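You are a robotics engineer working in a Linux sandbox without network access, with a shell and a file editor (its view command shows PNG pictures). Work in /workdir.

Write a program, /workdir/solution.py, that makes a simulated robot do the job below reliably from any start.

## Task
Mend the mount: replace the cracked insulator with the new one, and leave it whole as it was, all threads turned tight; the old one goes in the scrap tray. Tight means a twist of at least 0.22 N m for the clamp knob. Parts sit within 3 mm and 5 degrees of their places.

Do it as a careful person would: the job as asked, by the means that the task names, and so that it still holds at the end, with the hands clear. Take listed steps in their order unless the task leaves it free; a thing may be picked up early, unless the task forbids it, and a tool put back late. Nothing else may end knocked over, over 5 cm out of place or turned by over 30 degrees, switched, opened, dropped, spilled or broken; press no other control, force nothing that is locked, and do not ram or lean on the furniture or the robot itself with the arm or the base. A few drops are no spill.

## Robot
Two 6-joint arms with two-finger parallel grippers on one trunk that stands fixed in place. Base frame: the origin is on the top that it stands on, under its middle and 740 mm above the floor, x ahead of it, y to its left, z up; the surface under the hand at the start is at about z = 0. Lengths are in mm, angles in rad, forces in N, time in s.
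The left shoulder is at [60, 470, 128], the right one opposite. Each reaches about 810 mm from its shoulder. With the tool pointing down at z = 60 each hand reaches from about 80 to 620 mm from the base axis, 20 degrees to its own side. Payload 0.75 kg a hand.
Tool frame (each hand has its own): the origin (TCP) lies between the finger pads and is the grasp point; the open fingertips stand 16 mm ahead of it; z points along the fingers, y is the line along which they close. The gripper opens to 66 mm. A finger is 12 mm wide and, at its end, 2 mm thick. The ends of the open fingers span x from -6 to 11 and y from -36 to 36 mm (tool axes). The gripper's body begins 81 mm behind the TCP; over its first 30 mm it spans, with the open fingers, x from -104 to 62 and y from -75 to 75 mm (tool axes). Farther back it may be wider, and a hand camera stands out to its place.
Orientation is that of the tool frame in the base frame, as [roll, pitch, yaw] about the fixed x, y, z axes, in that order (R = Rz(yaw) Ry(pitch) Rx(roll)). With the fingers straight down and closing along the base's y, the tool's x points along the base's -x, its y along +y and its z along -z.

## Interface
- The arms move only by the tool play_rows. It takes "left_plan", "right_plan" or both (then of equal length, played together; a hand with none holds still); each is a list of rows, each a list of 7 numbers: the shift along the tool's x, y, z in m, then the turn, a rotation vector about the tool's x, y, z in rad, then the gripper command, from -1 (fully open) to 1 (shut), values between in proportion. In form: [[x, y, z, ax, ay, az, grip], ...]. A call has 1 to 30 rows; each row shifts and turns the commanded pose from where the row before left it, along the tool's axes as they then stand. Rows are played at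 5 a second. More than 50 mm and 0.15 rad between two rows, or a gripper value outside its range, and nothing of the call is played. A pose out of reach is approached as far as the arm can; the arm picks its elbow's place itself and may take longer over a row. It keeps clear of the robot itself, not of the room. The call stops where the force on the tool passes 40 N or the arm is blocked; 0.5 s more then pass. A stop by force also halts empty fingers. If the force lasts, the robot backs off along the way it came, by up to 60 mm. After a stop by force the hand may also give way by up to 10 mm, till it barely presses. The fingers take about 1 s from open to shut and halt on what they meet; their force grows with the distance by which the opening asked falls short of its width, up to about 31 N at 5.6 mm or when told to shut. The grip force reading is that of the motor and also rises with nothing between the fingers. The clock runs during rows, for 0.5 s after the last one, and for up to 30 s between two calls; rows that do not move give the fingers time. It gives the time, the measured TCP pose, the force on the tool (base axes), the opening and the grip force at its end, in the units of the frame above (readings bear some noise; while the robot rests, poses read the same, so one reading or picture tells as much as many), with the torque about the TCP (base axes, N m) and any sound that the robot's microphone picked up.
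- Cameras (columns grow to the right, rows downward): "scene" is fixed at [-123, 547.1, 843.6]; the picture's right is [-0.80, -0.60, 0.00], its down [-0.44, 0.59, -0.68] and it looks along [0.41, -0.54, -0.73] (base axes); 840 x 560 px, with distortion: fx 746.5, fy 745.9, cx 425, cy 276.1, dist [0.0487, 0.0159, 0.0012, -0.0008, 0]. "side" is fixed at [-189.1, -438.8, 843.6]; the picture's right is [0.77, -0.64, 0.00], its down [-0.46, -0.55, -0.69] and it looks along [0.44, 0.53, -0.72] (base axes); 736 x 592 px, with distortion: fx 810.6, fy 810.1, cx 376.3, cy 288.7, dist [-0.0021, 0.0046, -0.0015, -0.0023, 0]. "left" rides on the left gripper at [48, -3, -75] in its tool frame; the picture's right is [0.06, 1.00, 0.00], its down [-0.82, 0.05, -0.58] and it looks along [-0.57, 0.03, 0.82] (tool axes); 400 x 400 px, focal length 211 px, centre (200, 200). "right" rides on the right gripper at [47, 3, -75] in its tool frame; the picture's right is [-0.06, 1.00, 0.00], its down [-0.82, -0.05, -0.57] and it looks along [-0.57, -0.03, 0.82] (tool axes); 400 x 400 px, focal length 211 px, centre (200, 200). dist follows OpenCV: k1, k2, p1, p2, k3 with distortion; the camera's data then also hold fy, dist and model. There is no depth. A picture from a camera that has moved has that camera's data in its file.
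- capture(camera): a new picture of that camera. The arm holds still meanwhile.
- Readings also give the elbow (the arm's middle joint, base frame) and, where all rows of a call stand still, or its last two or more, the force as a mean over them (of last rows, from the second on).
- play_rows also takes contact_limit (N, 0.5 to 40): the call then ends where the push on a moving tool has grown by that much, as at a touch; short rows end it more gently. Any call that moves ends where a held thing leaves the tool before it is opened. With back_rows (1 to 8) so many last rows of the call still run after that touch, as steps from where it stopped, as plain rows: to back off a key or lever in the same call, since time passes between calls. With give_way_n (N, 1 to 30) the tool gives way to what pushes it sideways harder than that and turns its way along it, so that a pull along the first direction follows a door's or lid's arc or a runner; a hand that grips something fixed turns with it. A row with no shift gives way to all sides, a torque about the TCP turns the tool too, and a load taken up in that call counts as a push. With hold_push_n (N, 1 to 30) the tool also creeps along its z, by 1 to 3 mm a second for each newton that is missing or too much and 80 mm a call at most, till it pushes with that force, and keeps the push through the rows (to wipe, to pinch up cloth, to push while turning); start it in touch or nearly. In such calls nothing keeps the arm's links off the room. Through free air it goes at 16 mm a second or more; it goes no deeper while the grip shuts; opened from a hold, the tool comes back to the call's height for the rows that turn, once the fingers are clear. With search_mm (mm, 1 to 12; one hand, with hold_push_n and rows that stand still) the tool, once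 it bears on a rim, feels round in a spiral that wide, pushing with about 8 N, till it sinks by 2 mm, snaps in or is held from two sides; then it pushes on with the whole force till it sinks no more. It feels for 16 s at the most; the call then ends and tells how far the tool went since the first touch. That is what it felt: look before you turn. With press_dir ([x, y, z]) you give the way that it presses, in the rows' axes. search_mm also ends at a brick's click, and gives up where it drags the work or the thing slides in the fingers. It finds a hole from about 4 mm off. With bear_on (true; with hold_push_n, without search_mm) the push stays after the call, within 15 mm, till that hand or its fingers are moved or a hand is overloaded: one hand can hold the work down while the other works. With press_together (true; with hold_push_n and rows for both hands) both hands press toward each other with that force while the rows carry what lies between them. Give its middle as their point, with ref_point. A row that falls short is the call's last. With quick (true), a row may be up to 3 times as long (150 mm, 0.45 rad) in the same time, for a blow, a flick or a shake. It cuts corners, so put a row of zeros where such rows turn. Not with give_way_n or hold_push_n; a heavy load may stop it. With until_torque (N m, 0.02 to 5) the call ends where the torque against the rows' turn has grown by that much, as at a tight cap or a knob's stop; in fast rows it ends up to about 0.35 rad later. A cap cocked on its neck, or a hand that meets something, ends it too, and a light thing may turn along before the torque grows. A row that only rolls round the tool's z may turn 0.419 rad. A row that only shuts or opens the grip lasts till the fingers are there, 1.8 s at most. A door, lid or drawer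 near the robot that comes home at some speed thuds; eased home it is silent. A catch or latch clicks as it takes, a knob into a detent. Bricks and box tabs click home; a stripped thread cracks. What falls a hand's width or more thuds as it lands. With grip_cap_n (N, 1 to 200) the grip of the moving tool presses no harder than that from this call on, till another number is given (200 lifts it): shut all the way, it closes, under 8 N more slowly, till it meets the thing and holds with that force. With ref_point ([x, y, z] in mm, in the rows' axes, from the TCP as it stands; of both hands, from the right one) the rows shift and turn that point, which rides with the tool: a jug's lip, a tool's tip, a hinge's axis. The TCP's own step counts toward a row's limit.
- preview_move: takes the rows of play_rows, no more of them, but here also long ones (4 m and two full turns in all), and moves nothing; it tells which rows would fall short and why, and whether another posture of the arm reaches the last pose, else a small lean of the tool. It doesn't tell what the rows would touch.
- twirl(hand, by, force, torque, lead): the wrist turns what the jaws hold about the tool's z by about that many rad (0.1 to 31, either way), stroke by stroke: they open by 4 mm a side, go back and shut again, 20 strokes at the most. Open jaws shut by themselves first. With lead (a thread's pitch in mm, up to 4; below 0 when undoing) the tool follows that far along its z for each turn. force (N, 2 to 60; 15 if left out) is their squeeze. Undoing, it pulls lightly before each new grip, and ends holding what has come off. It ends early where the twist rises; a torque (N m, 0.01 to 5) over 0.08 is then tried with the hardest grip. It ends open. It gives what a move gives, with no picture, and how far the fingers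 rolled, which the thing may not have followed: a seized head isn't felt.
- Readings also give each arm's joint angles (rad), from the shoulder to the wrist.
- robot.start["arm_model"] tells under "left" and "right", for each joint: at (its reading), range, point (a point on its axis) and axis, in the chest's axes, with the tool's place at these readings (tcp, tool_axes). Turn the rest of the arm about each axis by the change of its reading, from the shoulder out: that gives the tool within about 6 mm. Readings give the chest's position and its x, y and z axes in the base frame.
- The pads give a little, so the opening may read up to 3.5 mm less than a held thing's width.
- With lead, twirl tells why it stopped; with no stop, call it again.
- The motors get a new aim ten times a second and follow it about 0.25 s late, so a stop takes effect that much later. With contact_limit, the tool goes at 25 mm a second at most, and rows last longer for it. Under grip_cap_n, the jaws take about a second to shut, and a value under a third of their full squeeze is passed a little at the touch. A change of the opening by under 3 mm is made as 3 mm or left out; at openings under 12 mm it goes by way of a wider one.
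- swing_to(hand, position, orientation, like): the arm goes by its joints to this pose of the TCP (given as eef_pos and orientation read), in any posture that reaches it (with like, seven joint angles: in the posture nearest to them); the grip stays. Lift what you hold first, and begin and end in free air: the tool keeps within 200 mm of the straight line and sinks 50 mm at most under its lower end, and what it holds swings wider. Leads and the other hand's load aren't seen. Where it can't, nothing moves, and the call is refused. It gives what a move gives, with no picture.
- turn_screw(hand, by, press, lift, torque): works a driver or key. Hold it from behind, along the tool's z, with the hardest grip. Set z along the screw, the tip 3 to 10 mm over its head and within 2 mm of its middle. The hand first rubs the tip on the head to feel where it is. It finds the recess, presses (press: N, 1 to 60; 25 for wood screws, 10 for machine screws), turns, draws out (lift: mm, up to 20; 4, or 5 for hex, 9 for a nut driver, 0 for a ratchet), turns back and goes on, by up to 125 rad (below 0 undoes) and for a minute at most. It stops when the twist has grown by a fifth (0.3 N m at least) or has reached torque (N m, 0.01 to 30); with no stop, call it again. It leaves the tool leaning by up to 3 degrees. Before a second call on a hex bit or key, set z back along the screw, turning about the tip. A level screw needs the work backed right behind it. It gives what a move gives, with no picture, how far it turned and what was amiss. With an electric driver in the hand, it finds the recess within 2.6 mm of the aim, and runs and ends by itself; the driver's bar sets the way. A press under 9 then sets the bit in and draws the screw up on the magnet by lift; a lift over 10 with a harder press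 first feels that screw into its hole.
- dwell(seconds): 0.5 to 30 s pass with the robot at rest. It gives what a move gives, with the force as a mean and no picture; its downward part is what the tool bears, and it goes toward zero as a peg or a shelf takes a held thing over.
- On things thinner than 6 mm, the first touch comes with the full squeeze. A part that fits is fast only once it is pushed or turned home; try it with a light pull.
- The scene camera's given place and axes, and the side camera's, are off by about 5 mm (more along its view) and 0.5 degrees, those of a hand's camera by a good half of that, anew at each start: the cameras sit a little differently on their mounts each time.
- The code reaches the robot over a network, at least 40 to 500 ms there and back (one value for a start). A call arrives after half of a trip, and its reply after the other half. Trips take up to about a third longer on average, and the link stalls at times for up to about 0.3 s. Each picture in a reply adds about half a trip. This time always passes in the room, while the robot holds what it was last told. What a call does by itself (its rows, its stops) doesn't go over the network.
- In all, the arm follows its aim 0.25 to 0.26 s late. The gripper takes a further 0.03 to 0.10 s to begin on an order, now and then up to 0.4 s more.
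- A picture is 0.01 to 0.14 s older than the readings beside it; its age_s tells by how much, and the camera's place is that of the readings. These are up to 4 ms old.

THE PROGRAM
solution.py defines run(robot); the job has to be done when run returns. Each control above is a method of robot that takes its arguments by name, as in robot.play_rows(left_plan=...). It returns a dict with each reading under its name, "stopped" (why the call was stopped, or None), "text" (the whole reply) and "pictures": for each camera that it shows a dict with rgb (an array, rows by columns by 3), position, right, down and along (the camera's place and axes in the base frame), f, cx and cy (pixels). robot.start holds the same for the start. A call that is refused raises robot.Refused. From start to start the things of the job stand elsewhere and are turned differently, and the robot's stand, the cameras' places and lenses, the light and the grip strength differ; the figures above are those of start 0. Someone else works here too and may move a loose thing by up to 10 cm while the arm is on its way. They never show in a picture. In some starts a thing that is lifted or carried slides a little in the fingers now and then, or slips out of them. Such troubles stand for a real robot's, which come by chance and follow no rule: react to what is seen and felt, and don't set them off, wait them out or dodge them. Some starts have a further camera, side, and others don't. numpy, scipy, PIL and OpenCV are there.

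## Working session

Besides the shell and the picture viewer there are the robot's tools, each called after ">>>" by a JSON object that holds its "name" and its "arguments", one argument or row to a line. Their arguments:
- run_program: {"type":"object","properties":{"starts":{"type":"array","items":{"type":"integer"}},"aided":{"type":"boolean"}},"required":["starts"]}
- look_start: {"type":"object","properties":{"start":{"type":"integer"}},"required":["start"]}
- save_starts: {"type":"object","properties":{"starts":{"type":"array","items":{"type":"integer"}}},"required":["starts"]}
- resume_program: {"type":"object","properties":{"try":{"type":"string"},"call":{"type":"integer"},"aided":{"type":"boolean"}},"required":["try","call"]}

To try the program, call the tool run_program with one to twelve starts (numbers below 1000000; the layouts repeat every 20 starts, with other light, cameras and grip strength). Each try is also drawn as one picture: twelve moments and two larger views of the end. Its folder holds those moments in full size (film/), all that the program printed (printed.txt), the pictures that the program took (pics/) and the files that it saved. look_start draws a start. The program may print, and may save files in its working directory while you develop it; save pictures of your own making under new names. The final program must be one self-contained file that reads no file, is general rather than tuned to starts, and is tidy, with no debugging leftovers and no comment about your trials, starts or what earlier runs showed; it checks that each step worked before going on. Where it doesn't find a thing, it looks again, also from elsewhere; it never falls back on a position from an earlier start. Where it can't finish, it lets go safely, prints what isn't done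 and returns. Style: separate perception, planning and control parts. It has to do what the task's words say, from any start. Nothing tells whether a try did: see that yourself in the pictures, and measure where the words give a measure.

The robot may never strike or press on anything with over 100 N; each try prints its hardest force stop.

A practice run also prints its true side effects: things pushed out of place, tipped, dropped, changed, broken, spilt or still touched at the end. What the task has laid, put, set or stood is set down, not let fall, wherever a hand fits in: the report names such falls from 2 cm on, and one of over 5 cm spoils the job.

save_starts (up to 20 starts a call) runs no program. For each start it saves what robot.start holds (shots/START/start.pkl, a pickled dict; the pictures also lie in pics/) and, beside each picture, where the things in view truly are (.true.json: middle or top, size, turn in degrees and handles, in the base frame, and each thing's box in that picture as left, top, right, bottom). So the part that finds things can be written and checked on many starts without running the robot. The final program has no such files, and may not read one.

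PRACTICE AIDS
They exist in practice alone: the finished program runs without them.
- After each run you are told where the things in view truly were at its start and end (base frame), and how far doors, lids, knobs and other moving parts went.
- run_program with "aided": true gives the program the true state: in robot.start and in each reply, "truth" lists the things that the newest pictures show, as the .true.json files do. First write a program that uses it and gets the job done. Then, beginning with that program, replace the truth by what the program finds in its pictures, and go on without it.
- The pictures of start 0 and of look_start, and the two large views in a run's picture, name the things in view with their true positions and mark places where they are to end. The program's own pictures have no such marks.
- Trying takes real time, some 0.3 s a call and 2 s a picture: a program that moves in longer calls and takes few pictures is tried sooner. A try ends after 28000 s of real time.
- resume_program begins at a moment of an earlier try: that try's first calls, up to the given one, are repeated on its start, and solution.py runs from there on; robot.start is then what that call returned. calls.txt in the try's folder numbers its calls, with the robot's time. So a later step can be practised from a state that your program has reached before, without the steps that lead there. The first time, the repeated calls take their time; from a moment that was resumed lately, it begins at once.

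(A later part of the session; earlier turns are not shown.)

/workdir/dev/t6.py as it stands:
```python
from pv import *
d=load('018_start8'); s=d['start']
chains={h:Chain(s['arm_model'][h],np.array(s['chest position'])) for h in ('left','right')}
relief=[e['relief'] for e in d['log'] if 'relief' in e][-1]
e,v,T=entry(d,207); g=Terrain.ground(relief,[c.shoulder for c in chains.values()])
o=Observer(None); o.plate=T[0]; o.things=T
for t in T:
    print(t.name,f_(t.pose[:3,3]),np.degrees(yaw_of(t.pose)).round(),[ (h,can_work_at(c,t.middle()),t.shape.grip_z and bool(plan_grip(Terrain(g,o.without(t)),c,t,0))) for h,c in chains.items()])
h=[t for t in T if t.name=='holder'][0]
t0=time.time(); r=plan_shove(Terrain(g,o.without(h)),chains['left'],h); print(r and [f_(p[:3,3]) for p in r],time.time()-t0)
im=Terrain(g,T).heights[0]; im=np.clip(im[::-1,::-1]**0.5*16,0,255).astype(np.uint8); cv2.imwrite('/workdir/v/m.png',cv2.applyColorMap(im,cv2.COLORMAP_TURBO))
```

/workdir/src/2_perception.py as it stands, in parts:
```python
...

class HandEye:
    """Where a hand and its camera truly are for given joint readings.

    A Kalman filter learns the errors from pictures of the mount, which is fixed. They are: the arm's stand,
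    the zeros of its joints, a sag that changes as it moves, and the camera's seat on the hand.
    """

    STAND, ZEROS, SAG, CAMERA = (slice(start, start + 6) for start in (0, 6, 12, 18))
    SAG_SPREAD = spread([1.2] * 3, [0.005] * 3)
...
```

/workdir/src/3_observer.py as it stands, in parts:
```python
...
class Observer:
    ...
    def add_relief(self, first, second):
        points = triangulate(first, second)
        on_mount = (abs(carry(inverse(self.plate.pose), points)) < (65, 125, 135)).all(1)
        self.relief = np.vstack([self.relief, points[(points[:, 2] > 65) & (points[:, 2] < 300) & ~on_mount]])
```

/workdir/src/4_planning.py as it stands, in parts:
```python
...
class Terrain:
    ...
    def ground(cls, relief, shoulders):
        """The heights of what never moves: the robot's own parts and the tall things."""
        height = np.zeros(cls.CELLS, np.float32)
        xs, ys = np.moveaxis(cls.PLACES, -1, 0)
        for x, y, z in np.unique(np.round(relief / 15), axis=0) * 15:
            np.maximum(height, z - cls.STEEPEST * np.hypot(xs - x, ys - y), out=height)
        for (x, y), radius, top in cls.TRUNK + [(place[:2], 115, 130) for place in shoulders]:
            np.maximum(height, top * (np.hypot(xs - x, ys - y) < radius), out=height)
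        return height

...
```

View /workdir/v/m.png

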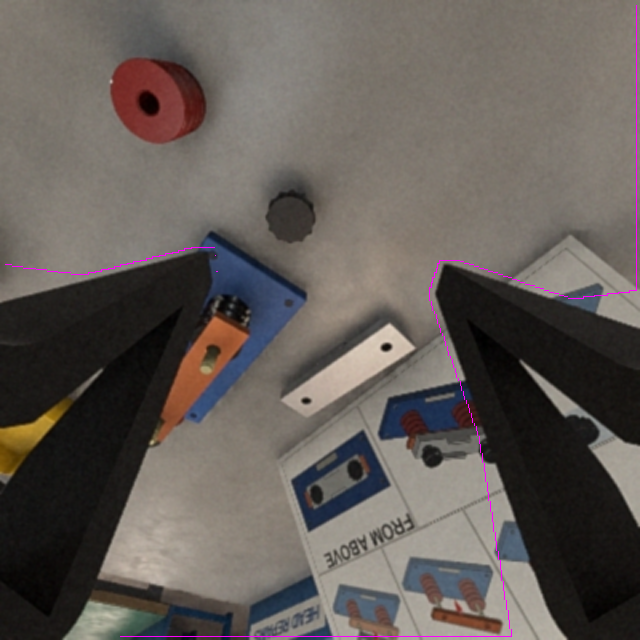

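```bash
cd /workdir && python - <<'E'
def sub(path, old, new, count=1):
    s=open(path).read()
    assert s.count(old)>=1, (path, old)
    open(path,'w').write(s.replace(old,new,count))
sub('src/2_perception.py','''class HandEye:''','''def flattened(points):
    """The points, with those that lie about one upright or slanting sheet put right onto it."""
    terms, near = np.c_[points[:, 1:], np.ones(len(points))], np.ones(len(points), bool)
    for reach in (150, 60, 25, 12, 8):
        if near.sum() < 20:
            return points
        miss = points[:, 0] - terms @ np.linalg.lstsq(terms[near], points[near, 0], rcond=None)[0]
        near = abs(miss) < reach
    return points - np.outer(miss * (abs(miss) < 25), (1, 0, 0))


class HandEye:''')
sub('src/3_observer.py','''        self.relief = np.vstack([self.relief, points[(points[:, 2] > 65) & (points[:, 2] < 300) & ~on_mount]])
''','''        tall = points[(points[:, 2] > 65) & (points[:, 2] < 300) & ~on_mount]
        self.relief = flattened(np.vstack([self.relief, tall]))
''')
sub('src/4_planning.py','''in np.unique(np.round(relief / 15), axis=0) * 15:''','''in relief:''')
E
python dev/build.py tail; cd dev; sed -i 's/Terrain.ground(relief/Terrain.ground(flattened(relief)/' t6.py; python t6.py | grep -E "holder|^None|^\["
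```

```text
holder  359.9   90.5    0.2 -9.0 [('left', np.True_, True), ('right', np.False_, False)]
None 0.038871049880981445
```

>>> {"name": "run_program", "arguments": {
  "starts": [8,10,16,18,19,2],
  "aided": true
}}

```text
start 8: the program ran to its end; ended at 1023 s after 522 calls; force stops 0; side effects: none; picture: runs/019_start8/film.png
truly, at the start (base frame, mm): insulator middle [119.0, 227.0, 23.0], turned 108.0 degrees; insulator middle [230.0, -5.0, 38.0], turned -90.0 degrees; copper feed bar middle [230.0, 50.0, 64.0], turned -90.0 degrees; electrode holder middle [230.0, 50.0, 79.0], turned -90.0 degrees; clamp knob middle [230.0, 105.0, 94.0], turned -90.0 degrees; clamp knob middle [230.0, -5.0, 94.0], turned -90.0 degrees; cracked insulator middle [230.0, 105.0, 38.0], turned -90.0 degrees; scrap tray top [98.0, -186.0, 4.0], turned -111.0 degrees; leaflet middle [503.0, 126.0, 133.0], turned -91.0 degrees; scrap tray middle [98.0, -186.0, 18.0], turned -111.0 degrees
truly, at the end (base frame, mm): insulator middle [-59.0, 295.0, 20.0], turned 159.0 degrees; insulator middle [230.0, 105.0, 38.0], turned -135.0 degrees; copper feed bar middle [230.0, 50.0, 64.0], turned -91.0 degrees; electrode holder middle [231.0, 51.0, 79.0], turned -90.0 degrees; clamp knob middle [230.0, 105.0, 94.0], turned 0.0 degrees; clamp knob middle [230.0, -5.0, 94.0], turned 13.0 degrees; cracked insulator middle [95.0, -186.0, 27.0], turned 106.0 degrees; scrap tray top [98.0, -186.0, 4.0], turned -111.0 degrees; scrap tray middle [98.0, -186.0, 18.0], turned -111.0 degrees
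[229] Setback: the new insulator slipped out of the fingers.
[448] The right knob is tight: the wrist read 0.40 N m.
[518] The left knob is tight: the wrist read 0.45 N m.
[522] The mount is mended, and the cracked insulator is in the scrap tray.
[522] calls 522 cpu 57

start 10: the program ran to its end; ended at 547 s after 288 calls; force stops 0; side effects: none; picture: runs/019_start10/film.png
truly, at the start (base frame, mm): insulator middle [161.0, 177.0, 23.0], turned 114.0 degrees; insulator middle [280.0, 45.0, 38.0], turned -90.0 degrees; copper feed bar middle [280.0, 100.0, 64.0], turned -90.0 degrees; electrode holder middle [280.0, 100.0, 79.0], turned -90.0 degrees; clamp knob middle [280.0, 155.0, 94.0], turned -90.0 degrees; clamp knob middle [280.0, 45.0, 94.0], turned -90.0 degrees; cracked insulator middle [280.0, 155.0, 38.0], turned -90.0 degrees; scrap tray top [137.0, -99.0, 4.0], turned -79.0 degrees; leaflet middle [591.0, 156.0, 133.0], turned -101.0 degrees
truly, at the end (base frame, mm): insulator middle [280.0, 155.0, 38.0], turned 53.0 degrees; insulator middle [280.0, 45.0, 38.0], turned -90.0 degrees; copper feed bar middle [280.0, 99.0, 64.0], turned -90.0 degrees; electrode holder middle [280.0, 99.0, 79.0], turned -90.0 degrees; clamp knob middle [379.0, 167.0, 12.0], turned -136.0 degrees; clamp knob middle [420.0, -38.0, 12.0], turned -159.0 degrees; cracked insulator middle [136.0, -98.0, 27.0], turned 60.0 degrees; scrap tray top [137.0, -98.0, 4.0], turned -79.0 degrees
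[275] Setback: the right knob is not where it was.
[285] Stopped: the right knob is out of reach. Not done: screw the right knob tight; screw the left knob t
[288] calls 288 cpu 52

start 16: the program ran to its end; ended at 1011 s after 480 calls; force stops 0; side effects: none; picture: runs/019_start16/film.png
truly, at the start (base frame, mm): insulator middle [17.0, 242.0, 23.0], turned -141.0 degrees; insulator middle [180.0, 45.0, 38.0], turned -90.0 degrees; copper feed bar middle [180.0, 100.0, 64.0], turned -90.0 degrees; electrode holder middle [180.0, 100.0, 79.0], turned -90.0 degrees; clamp knob middle [180.0, 155.0, 94.0], turned -90.0 degrees; clamp knob middle [180.0, 45.0, 94.0], turned -90.0 degrees; cracked insulator middle [180.0, 155.0, 38.0], turned -90.0 degrees; scrap tray top [121.0, -241.0, 4.0], turned -63.0 degrees; scrap tray middle [121.0, -241.0, 18.0], turned -63.0 degrees
truly, at the end (base frame, mm): insulator middle [180.0, 156.0, 38.0], turned 175.0 degrees; insulator middle [180.0, 45.0, 38.0], turned -90.0 degrees; copper feed bar middle [180.0, 101.0, 64.0], turned -90.0 degrees; electrode holder middle [180.0, 101.0, 79.0], turned -90.0 degrees; clamp knob middle [180.0, 155.0, 94.0], turned 25.0 degrees; clamp knob middle [180.0, 45.0, 94.0], turned -13.0 degrees; cracked insulator middle [123.0, -241.0, 27.0], turned -60.0 degrees; scrap tray top [121.0, -240.0, 4.0], turned -63.0 degrees; scrap tray middle [121.0, -240.0, 18.0], turned -63.0 degrees
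[395] The right knob is tight: the wrist read 0.40 N m.
[476] The left knob is tight: the wrist read 0.44 N m.
[480] The mount is mended, and the cracked insulator is in the scrap tray.
[480] calls 480 cpu 45

start 18: the program ran to its end; ended at 954 s after 462 calls; force stops 0; side effects: none; picture: runs/019_start18/film.png
truly, at the start (base frame, mm): insulator middle [240.0, 213.0, 23.0], turned 118.0 degrees; insulator middle [230.0, -5.0, 38.0], turned -90.0 degrees; copper feed bar middle [230.0, 50.0, 64.0], turned -90.0 degrees; electrode holder middle [230.0, 50.0, 79.0], turned -90.0 degrees; clamp knob middle [230.0, 105.0, 94.0], turned -90.0 degrees; clamp knob middle [230.0, -5.0, 94.0], turned -90.0 degrees; cracked insulator middle [230.0, 105.0, 38.0], turned -90.0 degrees; scrap tray top [87.0, -187.0, 4.0], turned -91.0 degrees; leaflet middle [454.0, 107.0, 133.0], turned -90.0 degrees; scrap tray middle [87.0, -187.0, 18.0], turned -91.0 degrees
truly, at the end (base frame, mm): insulator middle [230.0, 106.0, 38.0], turned 118.0 degrees; insulator middle [230.0, -5.0, 38.0], turned -90.0 degrees; copper feed bar middle [230.0, 50.0, 64.0], turned -90.0 degrees; electrode holder middle [229.0, 50.0, 79.0], turned -90.0 degrees; clamp knob middle [230.0, 105.0, 94.0], turned 10.0 degrees; clamp knob middle [230.0, -5.0, 94.0], turned -5.0 degrees; cracked insulator middle [86.0, -187.0, 27.0], turned 105.0 degrees; scrap tray top [87.0, -187.0, 4.0], turned -91.0 degrees; scrap tray middle [87.0, -187.0, 18.0], turned -91.0 degrees
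[380] The right knob is tight: the wrist read 0.49 N m.
[458] The left knob is tight: the wrist read 0.52 N m.
[462] The mount is mended, and the cracked insulator is in the scrap tray.
[462] calls 462 cpu 39

start 19: the program ran to its end; ended at 1511 s after 868 calls; force stops 0; side effects: none; picture: runs/019_start19/film.png
truly, at the start (base frame, mm): insulator middle [181.0, 272.0, 23.0], turned -6.0 degrees; insulator middle [130.0, -5.0, 38.0], turned -90.0 degrees; copper feed bar middle [130.0, 50.0, 64.0], turned -90.0 degrees; electrode holder middle [130.0, 50.0, 79.0], turned -90.0 degrees; clamp knob middle [130.0, 105.0, 94.0], turned -90.0 degrees; clamp knob middle [130.0, -5.0, 94.0], turned -90.0 degrees; cracked insulator middle [130.0, 105.0, 38.0], turned -90.0 degrees; scrap tray top [36.0, -259.0, 4.0], turned -72.0 degrees
truly, at the end (base frame, mm): insulator middle [130.0, 104.0, 38.0], turned 20.0 degrees; insulator middle [130.0, -5.0, 38.0], turned -90.0 degrees; copper feed bar middle [131.0, 49.0, 64.0], turned -90.0 degrees; electrode holder middle [263.0, 372.0, 11.0], turned 1.0 degrees; clamp knob middle [48.0, 235.0, 12.0], turned -143.0 degrees; clamp knob middle [109.0, 212.0, 12.0], turned 157.0 degrees; cracked insulator middle [33.0, -261.0, 27.0], turned 140.0 degrees; scrap tray top [36.0, -258.0, 4.0], turned -72.0 degrees; scrap tray middle [36.0, -258.0, 18.0], turned -72.0 degrees
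[240] Setback: the new insulator slipped out of the fingers.
[254] Setback: the new insulator is not where it was.
[347] Setback: the new insulator is not where it was.
[361] Setback: the new insulator is not where it was.
[411] Setback: the new insulator does not rest as it was put.
[438] Setback: the new insulator does not rest as it was put.
[485] Setback: the new insulator does not rest as it was put.
[560] Setback: the new insulator slipped out of the fingers.
[639] Setback: the holder is not where it was.
[668] Setback: the holder leaves the fingers less room than it seemed.
[692] Setback: the holder leaves the fingers less room than it seemed.
[715] Setback: the holder leaves the fingers less room than it seemed.
[739] Setback: the holder leaves the fingers less room than it seemed.
[763] Setback: the holder leaves the fingers less room than it seemed.
[791] Setback: the holder leaves the fingers less room than it seemed.
[814] Setback: the holder leaves the fingers less room than it seemed.
[838] Setback: the holder leaves the fingers less room than it seemed.
[864] Setback: the holder leaves the fingers less room than it seemed.
[864] Stopped: the holder leaves the fingers less room than it seemed. Not done: put on the holder; screw 
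[868] calls 868 cpu 116

start 2: the program ran to its end; ended at 889 s after 452 calls; force stops 0; side effects: none; picture: runs/019_start2/film.png
truly, at the start (base frame, mm): insulator middle [258.0, 328.0, 23.0], turned 98.0 degrees; insulator middle [280.0, 45.0, 38.0], turned -90.0 degrees; copper feed bar middle [280.0, 100.0, 64.0], turned -90.0 degrees; electrode holder middle [280.0, 100.0, 79.0], turned -90.0 degrees; clamp knob middle [280.0, 155.0, 94.0], turned -90.0 degrees; clamp knob middle [280.0, 45.0, 94.0], turned -90.0 degrees; cracked insulator middle [280.0, 155.0, 38.0], turned -90.0 degrees; scrap tray top [304.0, -197.0, 4.0], turned -81.0 degrees; scrap tray middle [304.0, -197.0, 18.0], turned -81.0 degrees; leaflet middle [572.0, -14.0, 133.0], turned -89.0 degrees
truly, at the end (base frame, mm): insulator middle [280.0, 155.0, 38.0], turned 99.0 degrees; insulator middle [280.0, 45.0, 38.0], turned -90.0 degrees; copper feed bar middle [280.0, 99.0, 64.0], turned -90.0 degrees; electrode holder middle [281.0, 99.0, 79.0], turned -90.0 degrees; clamp knob middle [280.0, 155.0, 94.0], turned 151.0 degrees; clamp knob middle [280.0, 45.0, 94.0], turned -128.0 degrees; cracked insulator middle [305.0, -198.0, 27.0], turned 0.0 degrees; scrap tray top [304.0, -197.0, 4.0], turned -81.0 degrees; scrap tray middle [304.0, -197.0, 18.0], turned -81.0 degrees
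[379] The right knob is tight: the wrist read 0.40 N m.
[448] The left knob is tight: the wrist read 0.47 N m.
[452] The mount is mended, and the cracked insulator is in the scrap tray.
[452] calls 452 cpu 49
```

```bash
cd /workdir && wc -l src/*.py dev/*.py && cat src/0_head.py src/1_shapes.py
```

```text
   203 src/0_head.py
   232 src/1_shapes.py
   381 src/2_perception.py
   227 src/3_observer.py
   257 src/4_planning.py
   198 src/5_control.py
   564 src/6_job.py
    13 dev/an1.py
    10 dev/an10.py
    13 dev/an11.py
    25 dev/an12.py
    15 dev/an13.py
    12 dev/an2.py
     9 dev/an3.py
    50 dev/an4.py
    13 dev/an5.py
    12 dev/an6.py
     7 dev/an7.py
    12 dev/an8.py
    14 dev/an9.py
     5 dev/build.py
    25 dev/dv.py
  1699 dev/keep_014.py
    58 dev/lib0.py
     7 dev/m0.py
    14 dev/mont.py
    22 dev/pv.py
    28 dev/rect.py
  2062 dev/sol.py
    18 dev/t1.py
    13 dev/t2.py
    14 dev/t3.py
     8 dev/t4.py
    23 dev/t5.py
    11 dev/t6.py
    10 dev/t7.py
   168 dev/tail.py
   180 dev/vis0.py
    23 dev/x1.py
  6655 total
"""Replace the cracked insulator of the electrode mount.

The mount is a plate with two studs. Each stud bears an insulator, both pass
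through the feed bar and the holder, and a knob clamps each of them.

Parts of this file: geometry, shapes, perception, planning, control, the job.
Lengths are in mm and angles in rad. Poses are 4 x 4 matrices in the base frame.
"""
from collections import namedtuple
from functools import partial

import cv2
import numpy as np
from scipy import ndimage
from scipy.optimize import least_squares
from scipy.spatial.transform import Rotation


# =============================================================================
# Geometry
# =============================================================================

def rotation(vector):
    return cv2.Rodrigues(np.asarray(vector, float))[0]


def rotation_vector(matrix):
    return Rotation.from_matrix(matrix).as_rotvec()


def squared_up(axes):
    """The rotation whose columns are nearest to these three axes."""
    u, _, v = np.linalg.svd(np.array(axes, float).T)
    return u @ v


def frame(axes, origin):
    pose = np.eye(4)
    pose[:3, :3], pose[:3, 3] = axes, origin
    return pose


def shift(x, y, z):
    return frame(np.eye(3), (x, y, z))


def turn(x, y, z):
    return frame(rotation((x, y, z)), (0, 0, 0))


def upright(x, y, z, yaw=0.0):
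    return frame(rotation((0, 0, yaw)), (x, y, z))


def inverse(pose):
    return frame(pose[:3, :3].T, -pose[:3, :3].T @ pose[:3, 3])


def carry(pose, points):
    return np.asarray(points, float) @ pose[:3, :3].T + pose[:3, 3]


def from_twist(twist):
    return frame(rotation(twist[3:]), twist[:3])


def to_twist(pose):
    return np.r_[pose[:3, 3], rotation_vector(pose[:3, :3])]


def nudged(pose, twist):
    """The pose shifted and turned about its own origin, along the base axes."""
    return frame(rotation(twist[3:]) @ pose[:3, :3], pose[:3, 3] + twist[:3])


def between(start, end, share):
    """The pose at that share of the straight way from start to end."""
    return start @ from_twist(share * to_twist(inverse(start) @ end))


def yaw_of(pose):
    return np.arctan2(pose[1, 0], pose[0, 0])


def lean_of(pose):
    return np.arccos(np.clip(pose[2, 2], -1, 1))


def wrapped(angle, period=2 * np.pi):
    return (angle + period / 2) % period - period / 2


def heading(angle):
    return np.array([np.cos(angle), np.sin(angle), 0.0])


def apart(first, second):
    """Level distance between two poses."""
    return np.linalg.norm(first[:2, 3] - second[:2, 3])


def unit(vectors):
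    return vectors / (np.linalg.norm(vectors, axis=-1, keepdims=True) + 1e-12)


def spread(*deviations):
    """A covariance matrix with these standard deviations."""
    return np.diag(np.square(np.hstack(deviations).astype(float)))


def in_own_axes(covariance, pose):
    """The covariance of a pose's shift and turn, restated from the axes that it is given in to its own."""
    axes = np.kron(np.eye(2), pose[:3, :3].T)
    return axes @ covariance @ axes.T


FINGERS_DOWN = turn(0, np.pi, 0)


def hand_down(x, y, z, yaw):
    return upright(x, y, z, yaw) @ FINGERS_DOWN


def tilt_of(hand):
    """How far the fingers are from pointing straight down."""
    return np.pi - lean_of(hand)


def hand_yaw(pose):
    """The yaw of a hand whose fingers close along a level line, however it is pitched."""
    return np.arctan2(-pose[0, 1], pose[1, 1])


def raised(pose, by):
    return shift(0, 0, by) @ pose


def at_height(pose, z):
    return raised(pose, z - pose[2, 3])


class Chain:
    """The joints of one arm, as the robot's own model has them."""

    REACH, NEAREST, MOST_SPIN = 585.0, 190.0, 2.85

    def __init__(self, model, chest):
        moving = [number for number, (low, high) in enumerate(model["range"]) if high > low]
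        self.rest = np.array(model["at"])[moving]
        self.pivots = np.array(model["point"])[moving] + chest
        self.axes = unit(np.array(model["axis"])[moving])
        self.tool = frame(squared_up(model["tool_axes"]), np.array(model["tcp"]) + chest)
        self.shoulder = self.pivots[1]
        self.hand_length = np.linalg.norm(self.tool[:3, 3] - self.pivots[4])

    def forward(self, joints):
        """The tool's pose, and how it moves with each joint."""
        pose, axes, pivots = np.eye(4), [], []
        for axis, pivot, angle in zip(self.axes, self.pivots, joints - self.rest):
            axes.append(pose[:3, :3] @ axis)
            pivots.append(carry(pose, pivot))
            turned = rotation(axis * angle)
            pose = pose @ frame(turned, pivot - turned @ pivot)
        pose = pose @ self.tool
        return pose, np.c_[np.cross(axes, pose[:3, 3] - pivots), axes].T

    def solve(self, goal):
        """The joint angles for a pose, with the elbow up and the wrist not flipped."""
        joints = self.rest.copy()
        joints[0] = self.bearing(goal[:3, 3]) * np.sign(self.axes[0, 2])
        joints[5] = -self.spin(goal[:3, 3], hand_yaw(goal)) * np.sign(self.axes[5] @ self.tool[:3, 2])
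        for _ in range(40):
            pose, slopes = self.forward(joints)
            miss = np.r_[goal[:3, 3] - pose[:3, 3], rotation_vector(goal[:3, :3] @ pose[:3, :3].T)]
            step = np.linalg.lstsq(slopes, miss, rcond=None)[0]
            joints += step / max(1, abs(step).max() / 0.3)
            if abs(step).max() < 1e-4:
                break
        return joints

    def bearing(self, points):
        return np.arctan2(points[..., 1] - self.shoulder[1], points[..., 0] - self.shoulder[0])

    def spin(self, points, yaw):
        """How far the last joint has to roll for a hand at these points to have this yaw."""
        return wrapped(yaw - self.bearing(points))

    def slack(self, points, fingers=(0, 0, -1)):
        """How far within the arm's reach these places of the TCP are; below 0 they are out of it."""
        wrist = points - self.hand_length * np.asarray(fingers) - self.shoulder
        return np.minimum(self.REACH - np.linalg.norm(wrist, axis=-1),
                          np.linalg.norm(wrist[..., :2], axis=-1) - self.NEAREST)

    def can_take(self, pose):
        """Whether the hand gets to this pose, with the wrist neither at a stop nor nearly straight."""
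        if self.slack(pose[:3, 3], pose[:3, 2]) < 0:
            return False
        if tilt_of(pose) < 0.1:
            return abs(self.spin(pose[:3, 3], hand_yaw(pose))) < self.MOST_SPIN
        twist, bend, spin = self.solve(pose)[3:]
        return abs(twist) < 1.2 and 0.5 < bend < 2.0 and abs(spin) < self.MOST_SPIN


# =============================================================================
# Shapes: what the things look like, each with its origin under its middle
# =============================================================================

# Colour of each stuff beside the bench: red over green, green over blue, brightness.
TINTS = {
    "bench": (0.0, 0.0, 0.0), "blue": (-0.10, -0.22, -0.09), "label": (0.0, 0.0, 0.04),
    "bolt": (-0.02, -0.07, -0.18), "brass": (0.0, 0.10, -0.04), "copper": (0.22, 0.11, -0.05),
    "red": (0.35, 0.0, -0.15), "black": (0.0, 0.0, -0.22), "metal": (0.0, 0.0, 0.02),
    "yellow": (0.10, 0.32, -0.02), "shade": (0.0, 0.0, -0.28), "glaze": (0.0, 0.0, 0.0),
}
STUFFS = list(TINTS)
GLAZE = STUFFS.index("glaze")   # mirrors the lamps, so it may have any tint
TINT_TABLE = np.array(list(TINTS.values()))
GLARE_TABLE = np.array(list({**TINTS, "copper": (0.04, 0.07, 0.06)}.values()))   # where a lamp shines back


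def circle_span(origin, rays, centre, radius):
    """Where rays enter and leave an upright, endless cylinder."""
    offset = origin[:2] - centre
    a = (rays[:, :2] ** 2).sum(1) + 1e-12
    b = rays[:, :2] @ offset
    square = b * b - a * (offset @ offset - radius ** 2)
    root = np.sqrt(np.maximum(square, 0))
    return np.where(square > 0, (-b - root) / a, np.inf), (-b + root) / a


def slab_span(origin, rays, low, high):
    """Where rays enter and leave the space between two values of one coordinate."""
    rays = np.where(abs(rays) < 1e-9, 1e-9, rays)
    first, second = (low - origin) / rays, (high - origin) / rays
    return np.minimum(first, second), np.maximum(first, second)


def ring(centre, radius, z, step):
    count = max(10, int(2 * np.pi * radius / step))
    angles = np.arange(count) * 2 * np.pi / count
    cos, sin, zero = np.cos(angles), np.sin(angles), np.zeros(count)
    return np.c_[centre[0] + radius * cos, centre[1] + radius * sin, zero + z], np.c_[-sin, cos, zero]


def line(start, end, step):
    start, end = np.asarray(start, float), np.asarray(end, float)
    count = max(1, int(np.linalg.norm(end - start) / step))
    shares = (np.arange(count)[:, None] + 0.5) / count
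    return start + shares * (end - start), np.tile(unit(end - start), (count, 1))


def sheet(x_span, y_span, z, step=9.0):
    """Points that cover a rectangle."""
    xs, ys = (np.linspace(low, high, 2 + int((high - low) / step)) for low, high in (x_span, y_span))
    return np.array([(x, y, z) for x in xs for y in ys])


class Prism:
    """An upright solid with holes through it. Only a crisp one has edges to measure."""

    def __init__(self, stuff, low, high, at=(0, 0), holes=(), crisp=True, ends=None):
        self.stuff, self.ends, self.low, self.high = STUFFS.index(stuff), STUFFS.index(ends or stuff), low, high
        self.at, self.holes, self.crisp = np.array(at, float), holes, crisp

    def hit(self, origin, rays):
        """How far along each ray it is met, and the stuff seen there."""
        side_in, side_out = self.span(origin, rays)
        cap_in, cap_out = slab_span(origin[2], rays[:, 2], self.low, self.high)
        enter, leave = np.maximum(side_in, cap_in), np.minimum(side_out, cap_out)
        depth = np.where((enter < leave) & (enter > 0), enter, np.inf)
        stuff = np.where(cap_in > side_in, self.ends, self.stuff)
        for centre in self.holes:
            hole_in, hole_out = circle_span(origin, rays, np.array(centre), HOLE_RADIUS)
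            inside = (hole_in < depth) & (depth < hole_out)
            depth = np.where(inside, np.where(hole_out < leave, hole_out, np.inf), depth)
            stuff[inside] = STUFFS.index("shade")
        return depth, stuff

    def edges(self, eye, step):
        """Points and tangents of the lines that may show as edges from the eye."""
        face = self.high if eye[2] > self.high else self.low
        rims = [ring(centre, HOLE_RADIUS, face, step / 2) for centre in self.holes]
        return rims + self.outline(eye, step)

    def skin(self):
        """Points on its faces, but for those round its holes."""
        levels = np.linspace(self.low, self.high, 2 + int((self.high - self.low) / 15))
        points = np.vstack([self.section(z) for z in levels])
        for centre in self.holes:
            points = points[np.linalg.norm(points[:, :2] - centre, axis=1) > 2 * HOLE_RADIUS]
        return points


class Block(Prism):
    def __init__(self, stuff, size, low, high, **more):
        super().__init__(stuff, low, high, **more)
        self.half = np.array(size) / 2

    def span(self, origin, rays):
        enter, leave = slab_span(origin[:2], rays[:, :2], self.at - self.half, self.at + self.half)
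        return enter.max(1), leave.min(1)

    def section(self, z):
        return sheet(*np.c_[self.at - self.half, self.at + self.half], z)

    def outline(self, eye, step):
        corners = self.at + self.half * np.array([(-1, -1), (1, -1), (1, 1), (-1, 1)])
        levels = (self.low, self.high) if self.high - self.low > 1 else (self.high,)
        lines = [line((*corners[k - 1], z), (*corners[k], z), step) for k in range(4) for z in levels]
        return lines + [line((*corner, self.low), (*corner, self.high), step) for corner in corners]


class Post(Prism):
    def __init__(self, stuff, radius, low, high, **more):
        super().__init__(stuff, low, high, **more)
        self.radius = radius

    def span(self, origin, rays):
        return circle_span(origin, rays, self.at, self.radius)

    def section(self, z):
        return ring(self.at, self.radius, z, 5)[0]

    def outline(self, eye, step):
        levels = (self.low, self.high) if self.high - self.low > 1 else (self.high,)
        lines = [ring(self.at, self.radius, z, min(step, self.radius / 3)) for z in levels]
        offset = eye[:2] - self.at
        if np.linalg.norm(offset) > 1.2 * self.radius and self.high - self.low > step:
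            for side in (-1, 1):
                angle = np.arctan2(offset[1], offset[0]) + side * np.arccos(self.radius / np.linalg.norm(offset))
                foot = self.at + self.radius * np.array([np.cos(angle), np.sin(angle)])
                lines.append(line((*foot, self.low), (*foot, self.high), step))
        return lines


class Shape:
    """A thing's solids and its size: across (x), along (y) and upward (z).

    Rests are the angles about x at which it may lie, grip_z is the height of the TCP when it is held upright.
    """

    def __init__(self, solids, size, rests=(0,), grip_z=None, is_round=False):
        self.solids, self.size, self.rests, self.grip_z, self.is_round = solids, np.array(size), rests, grip_z, is_round
        self.middle = np.array([0, 0, size[2] / 2])
        self.skin = np.vstack([solid.skin() for solid in solids])

    def grounded(self, pose):
        """The pose shifted till its middle is over the origin and its lowest point at z = 0."""
        return shift(*-carry(pose, self.middle)[:2], -carry(pose, self.skin)[:, 2].min()) @ pose


HOLE_RADIUS = 5.9
STUD_PLACES = (-55.0, 55.0)
BAR_HOLES = [(0, y) for y in STUD_PLACES]
PLATE_TOP, BAR_SEAT, HOLDER_SEAT, KNOB_SEAT, STUD_TOP = 15.0, 60.0, 68.0, 82.0, 90.5
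TRAY_FLOOR = 4.0
UPRIGHT, ON_SIDE, UPSIDE_DOWN = 0.0, np.pi / 2, np.pi


def insulator(stuff):
    return Shape([Post(stuff, 20.3, 0, 45, holes=[(0, 0)], ends="glaze")], (41, 41, 45), (UPRIGHT, ON_SIDE), 43.0, True)


PLATE = Shape(
    [Block("blue", (100, 220), 0, PLATE_TOP), Block("label", (13, 61), PLATE_TOP, 15.2, at=(-40, 0))]
    + [Post("bolt", 3.7, PLATE_TOP, 15.4, at=(x, y)) for x in (-38, 38) for y in (-98, 98)]
    + [Post("brass", 5.0, PLATE_TOP, STUD_TOP - 0.7, at=(0, y)) for y in STUD_PLACES],
    (100, 220, PLATE_TOP))
SOUND_INSULATOR, CRACKED_INSULATOR = insulator("red"), insulator("black")
BAR = Shape([Block("copper", (30, 170), 0, 8, holes=BAR_HOLES)], (30, 170, 8), (UPRIGHT,), 17.5)
HOLDER = Shape(
    [Block("metal", (42, 150), 0, 14, holes=BAR_HOLES)]
    + [Block("metal", (5, 40), 14, 22, at=(x, 0), crisp=False) for x in (-18.5, 18.5)],
    (42, 150, 22), (UPRIGHT, ON_SIDE, UPSIDE_DOWN), 18.5)
KNOB = Shape([Post("black", 17.7, 10, 24), Post("black", 10.0, 0, 10, crisp=False)],
             (36, 36, 24), (UPRIGHT, ON_SIDE, UPSIDE_DOWN), 22.0, True)
TRAY = Shape(
    [Block("yellow", (117, 147), 0, TRAY_FLOOR)]
    + [Block("yellow", (5, 147), 0, 34.5, at=(x, 0)) for x in (-56, 56)]
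    + [Block("yellow", (117, 5), 0, 34.5, at=(0, y)) for y in (-71, 71)],
    (120, 150, 35))


class Thing:
    """A thing on the bench, and where it is believed to be."""

    def __init__(self, name, shape, pose=None):
        self.name, self.shape, self.pose = name, shape, np.eye(4) if pose is None else pose
        self.seat = None         # its pose on the mount, if it is a part of it
        self.mounted = False     # it is on the studs
        self.lost = False        # it is no longer at its pose
        self.last_grasp = None   # how a long part was held when it came off

    def at(self, pose):
        return Thing(self.name, self.shape, pose)

    def middle(self):
        return carry(self.pose, self.shape.middle)

    def skin(self):
        return carry(self.pose, self.shape.skin)

    def top(self):
        return self.skin()[:, 2].max()

    def bottom(self):
        return self.skin()[:, 2].min()


def first_hit(things, eye, rays):
    """For each ray: how far it gets, the stuff that it meets and the number of the thing (-1: none)."""
    depth = np.full(len(rays), np.inf)
    stuff, owner = np.zeros(len(rays), int), np.full(len(rays), -1)
    for number, thing in enumerate(things):
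        local_eye, local_rays = carry(inverse(thing.pose), eye), rays @ thing.pose[:3, :3]
        for solid in thing.shape.solids:
            met, seen = solid.hit(local_eye, local_rays)
            nearer = met < depth
            depth[nearer], stuff[nearer], owner[nearer] = met[nearer], seen[nearer], number
    return depth, stuff, owner


def heights_at(things, places):
    """How high these things stand at some level places that are near each other."""
    sky = np.r_[places[:, :2].mean(0), 1e6]
    depth = first_hit(things, sky, np.c_[places[:, :2], np.zeros(len(places))] - sky)[0]
    return (1 - np.minimum(depth, 1)) * sky[2]


def finger_outline(side, width):
    """Corners of a finger in the tool frame, as its camera sees it: back, tip, tip, root."""
    corners = np.array([(13.7, 14.9, -14), (7.4, 2.7, 16), (7.4, 0, 16), (-2.1, 0, 16), (-14.5, 2.9, -24)])
    return (corners + (0, width / 2, 0)) * (1, side, 1)
```

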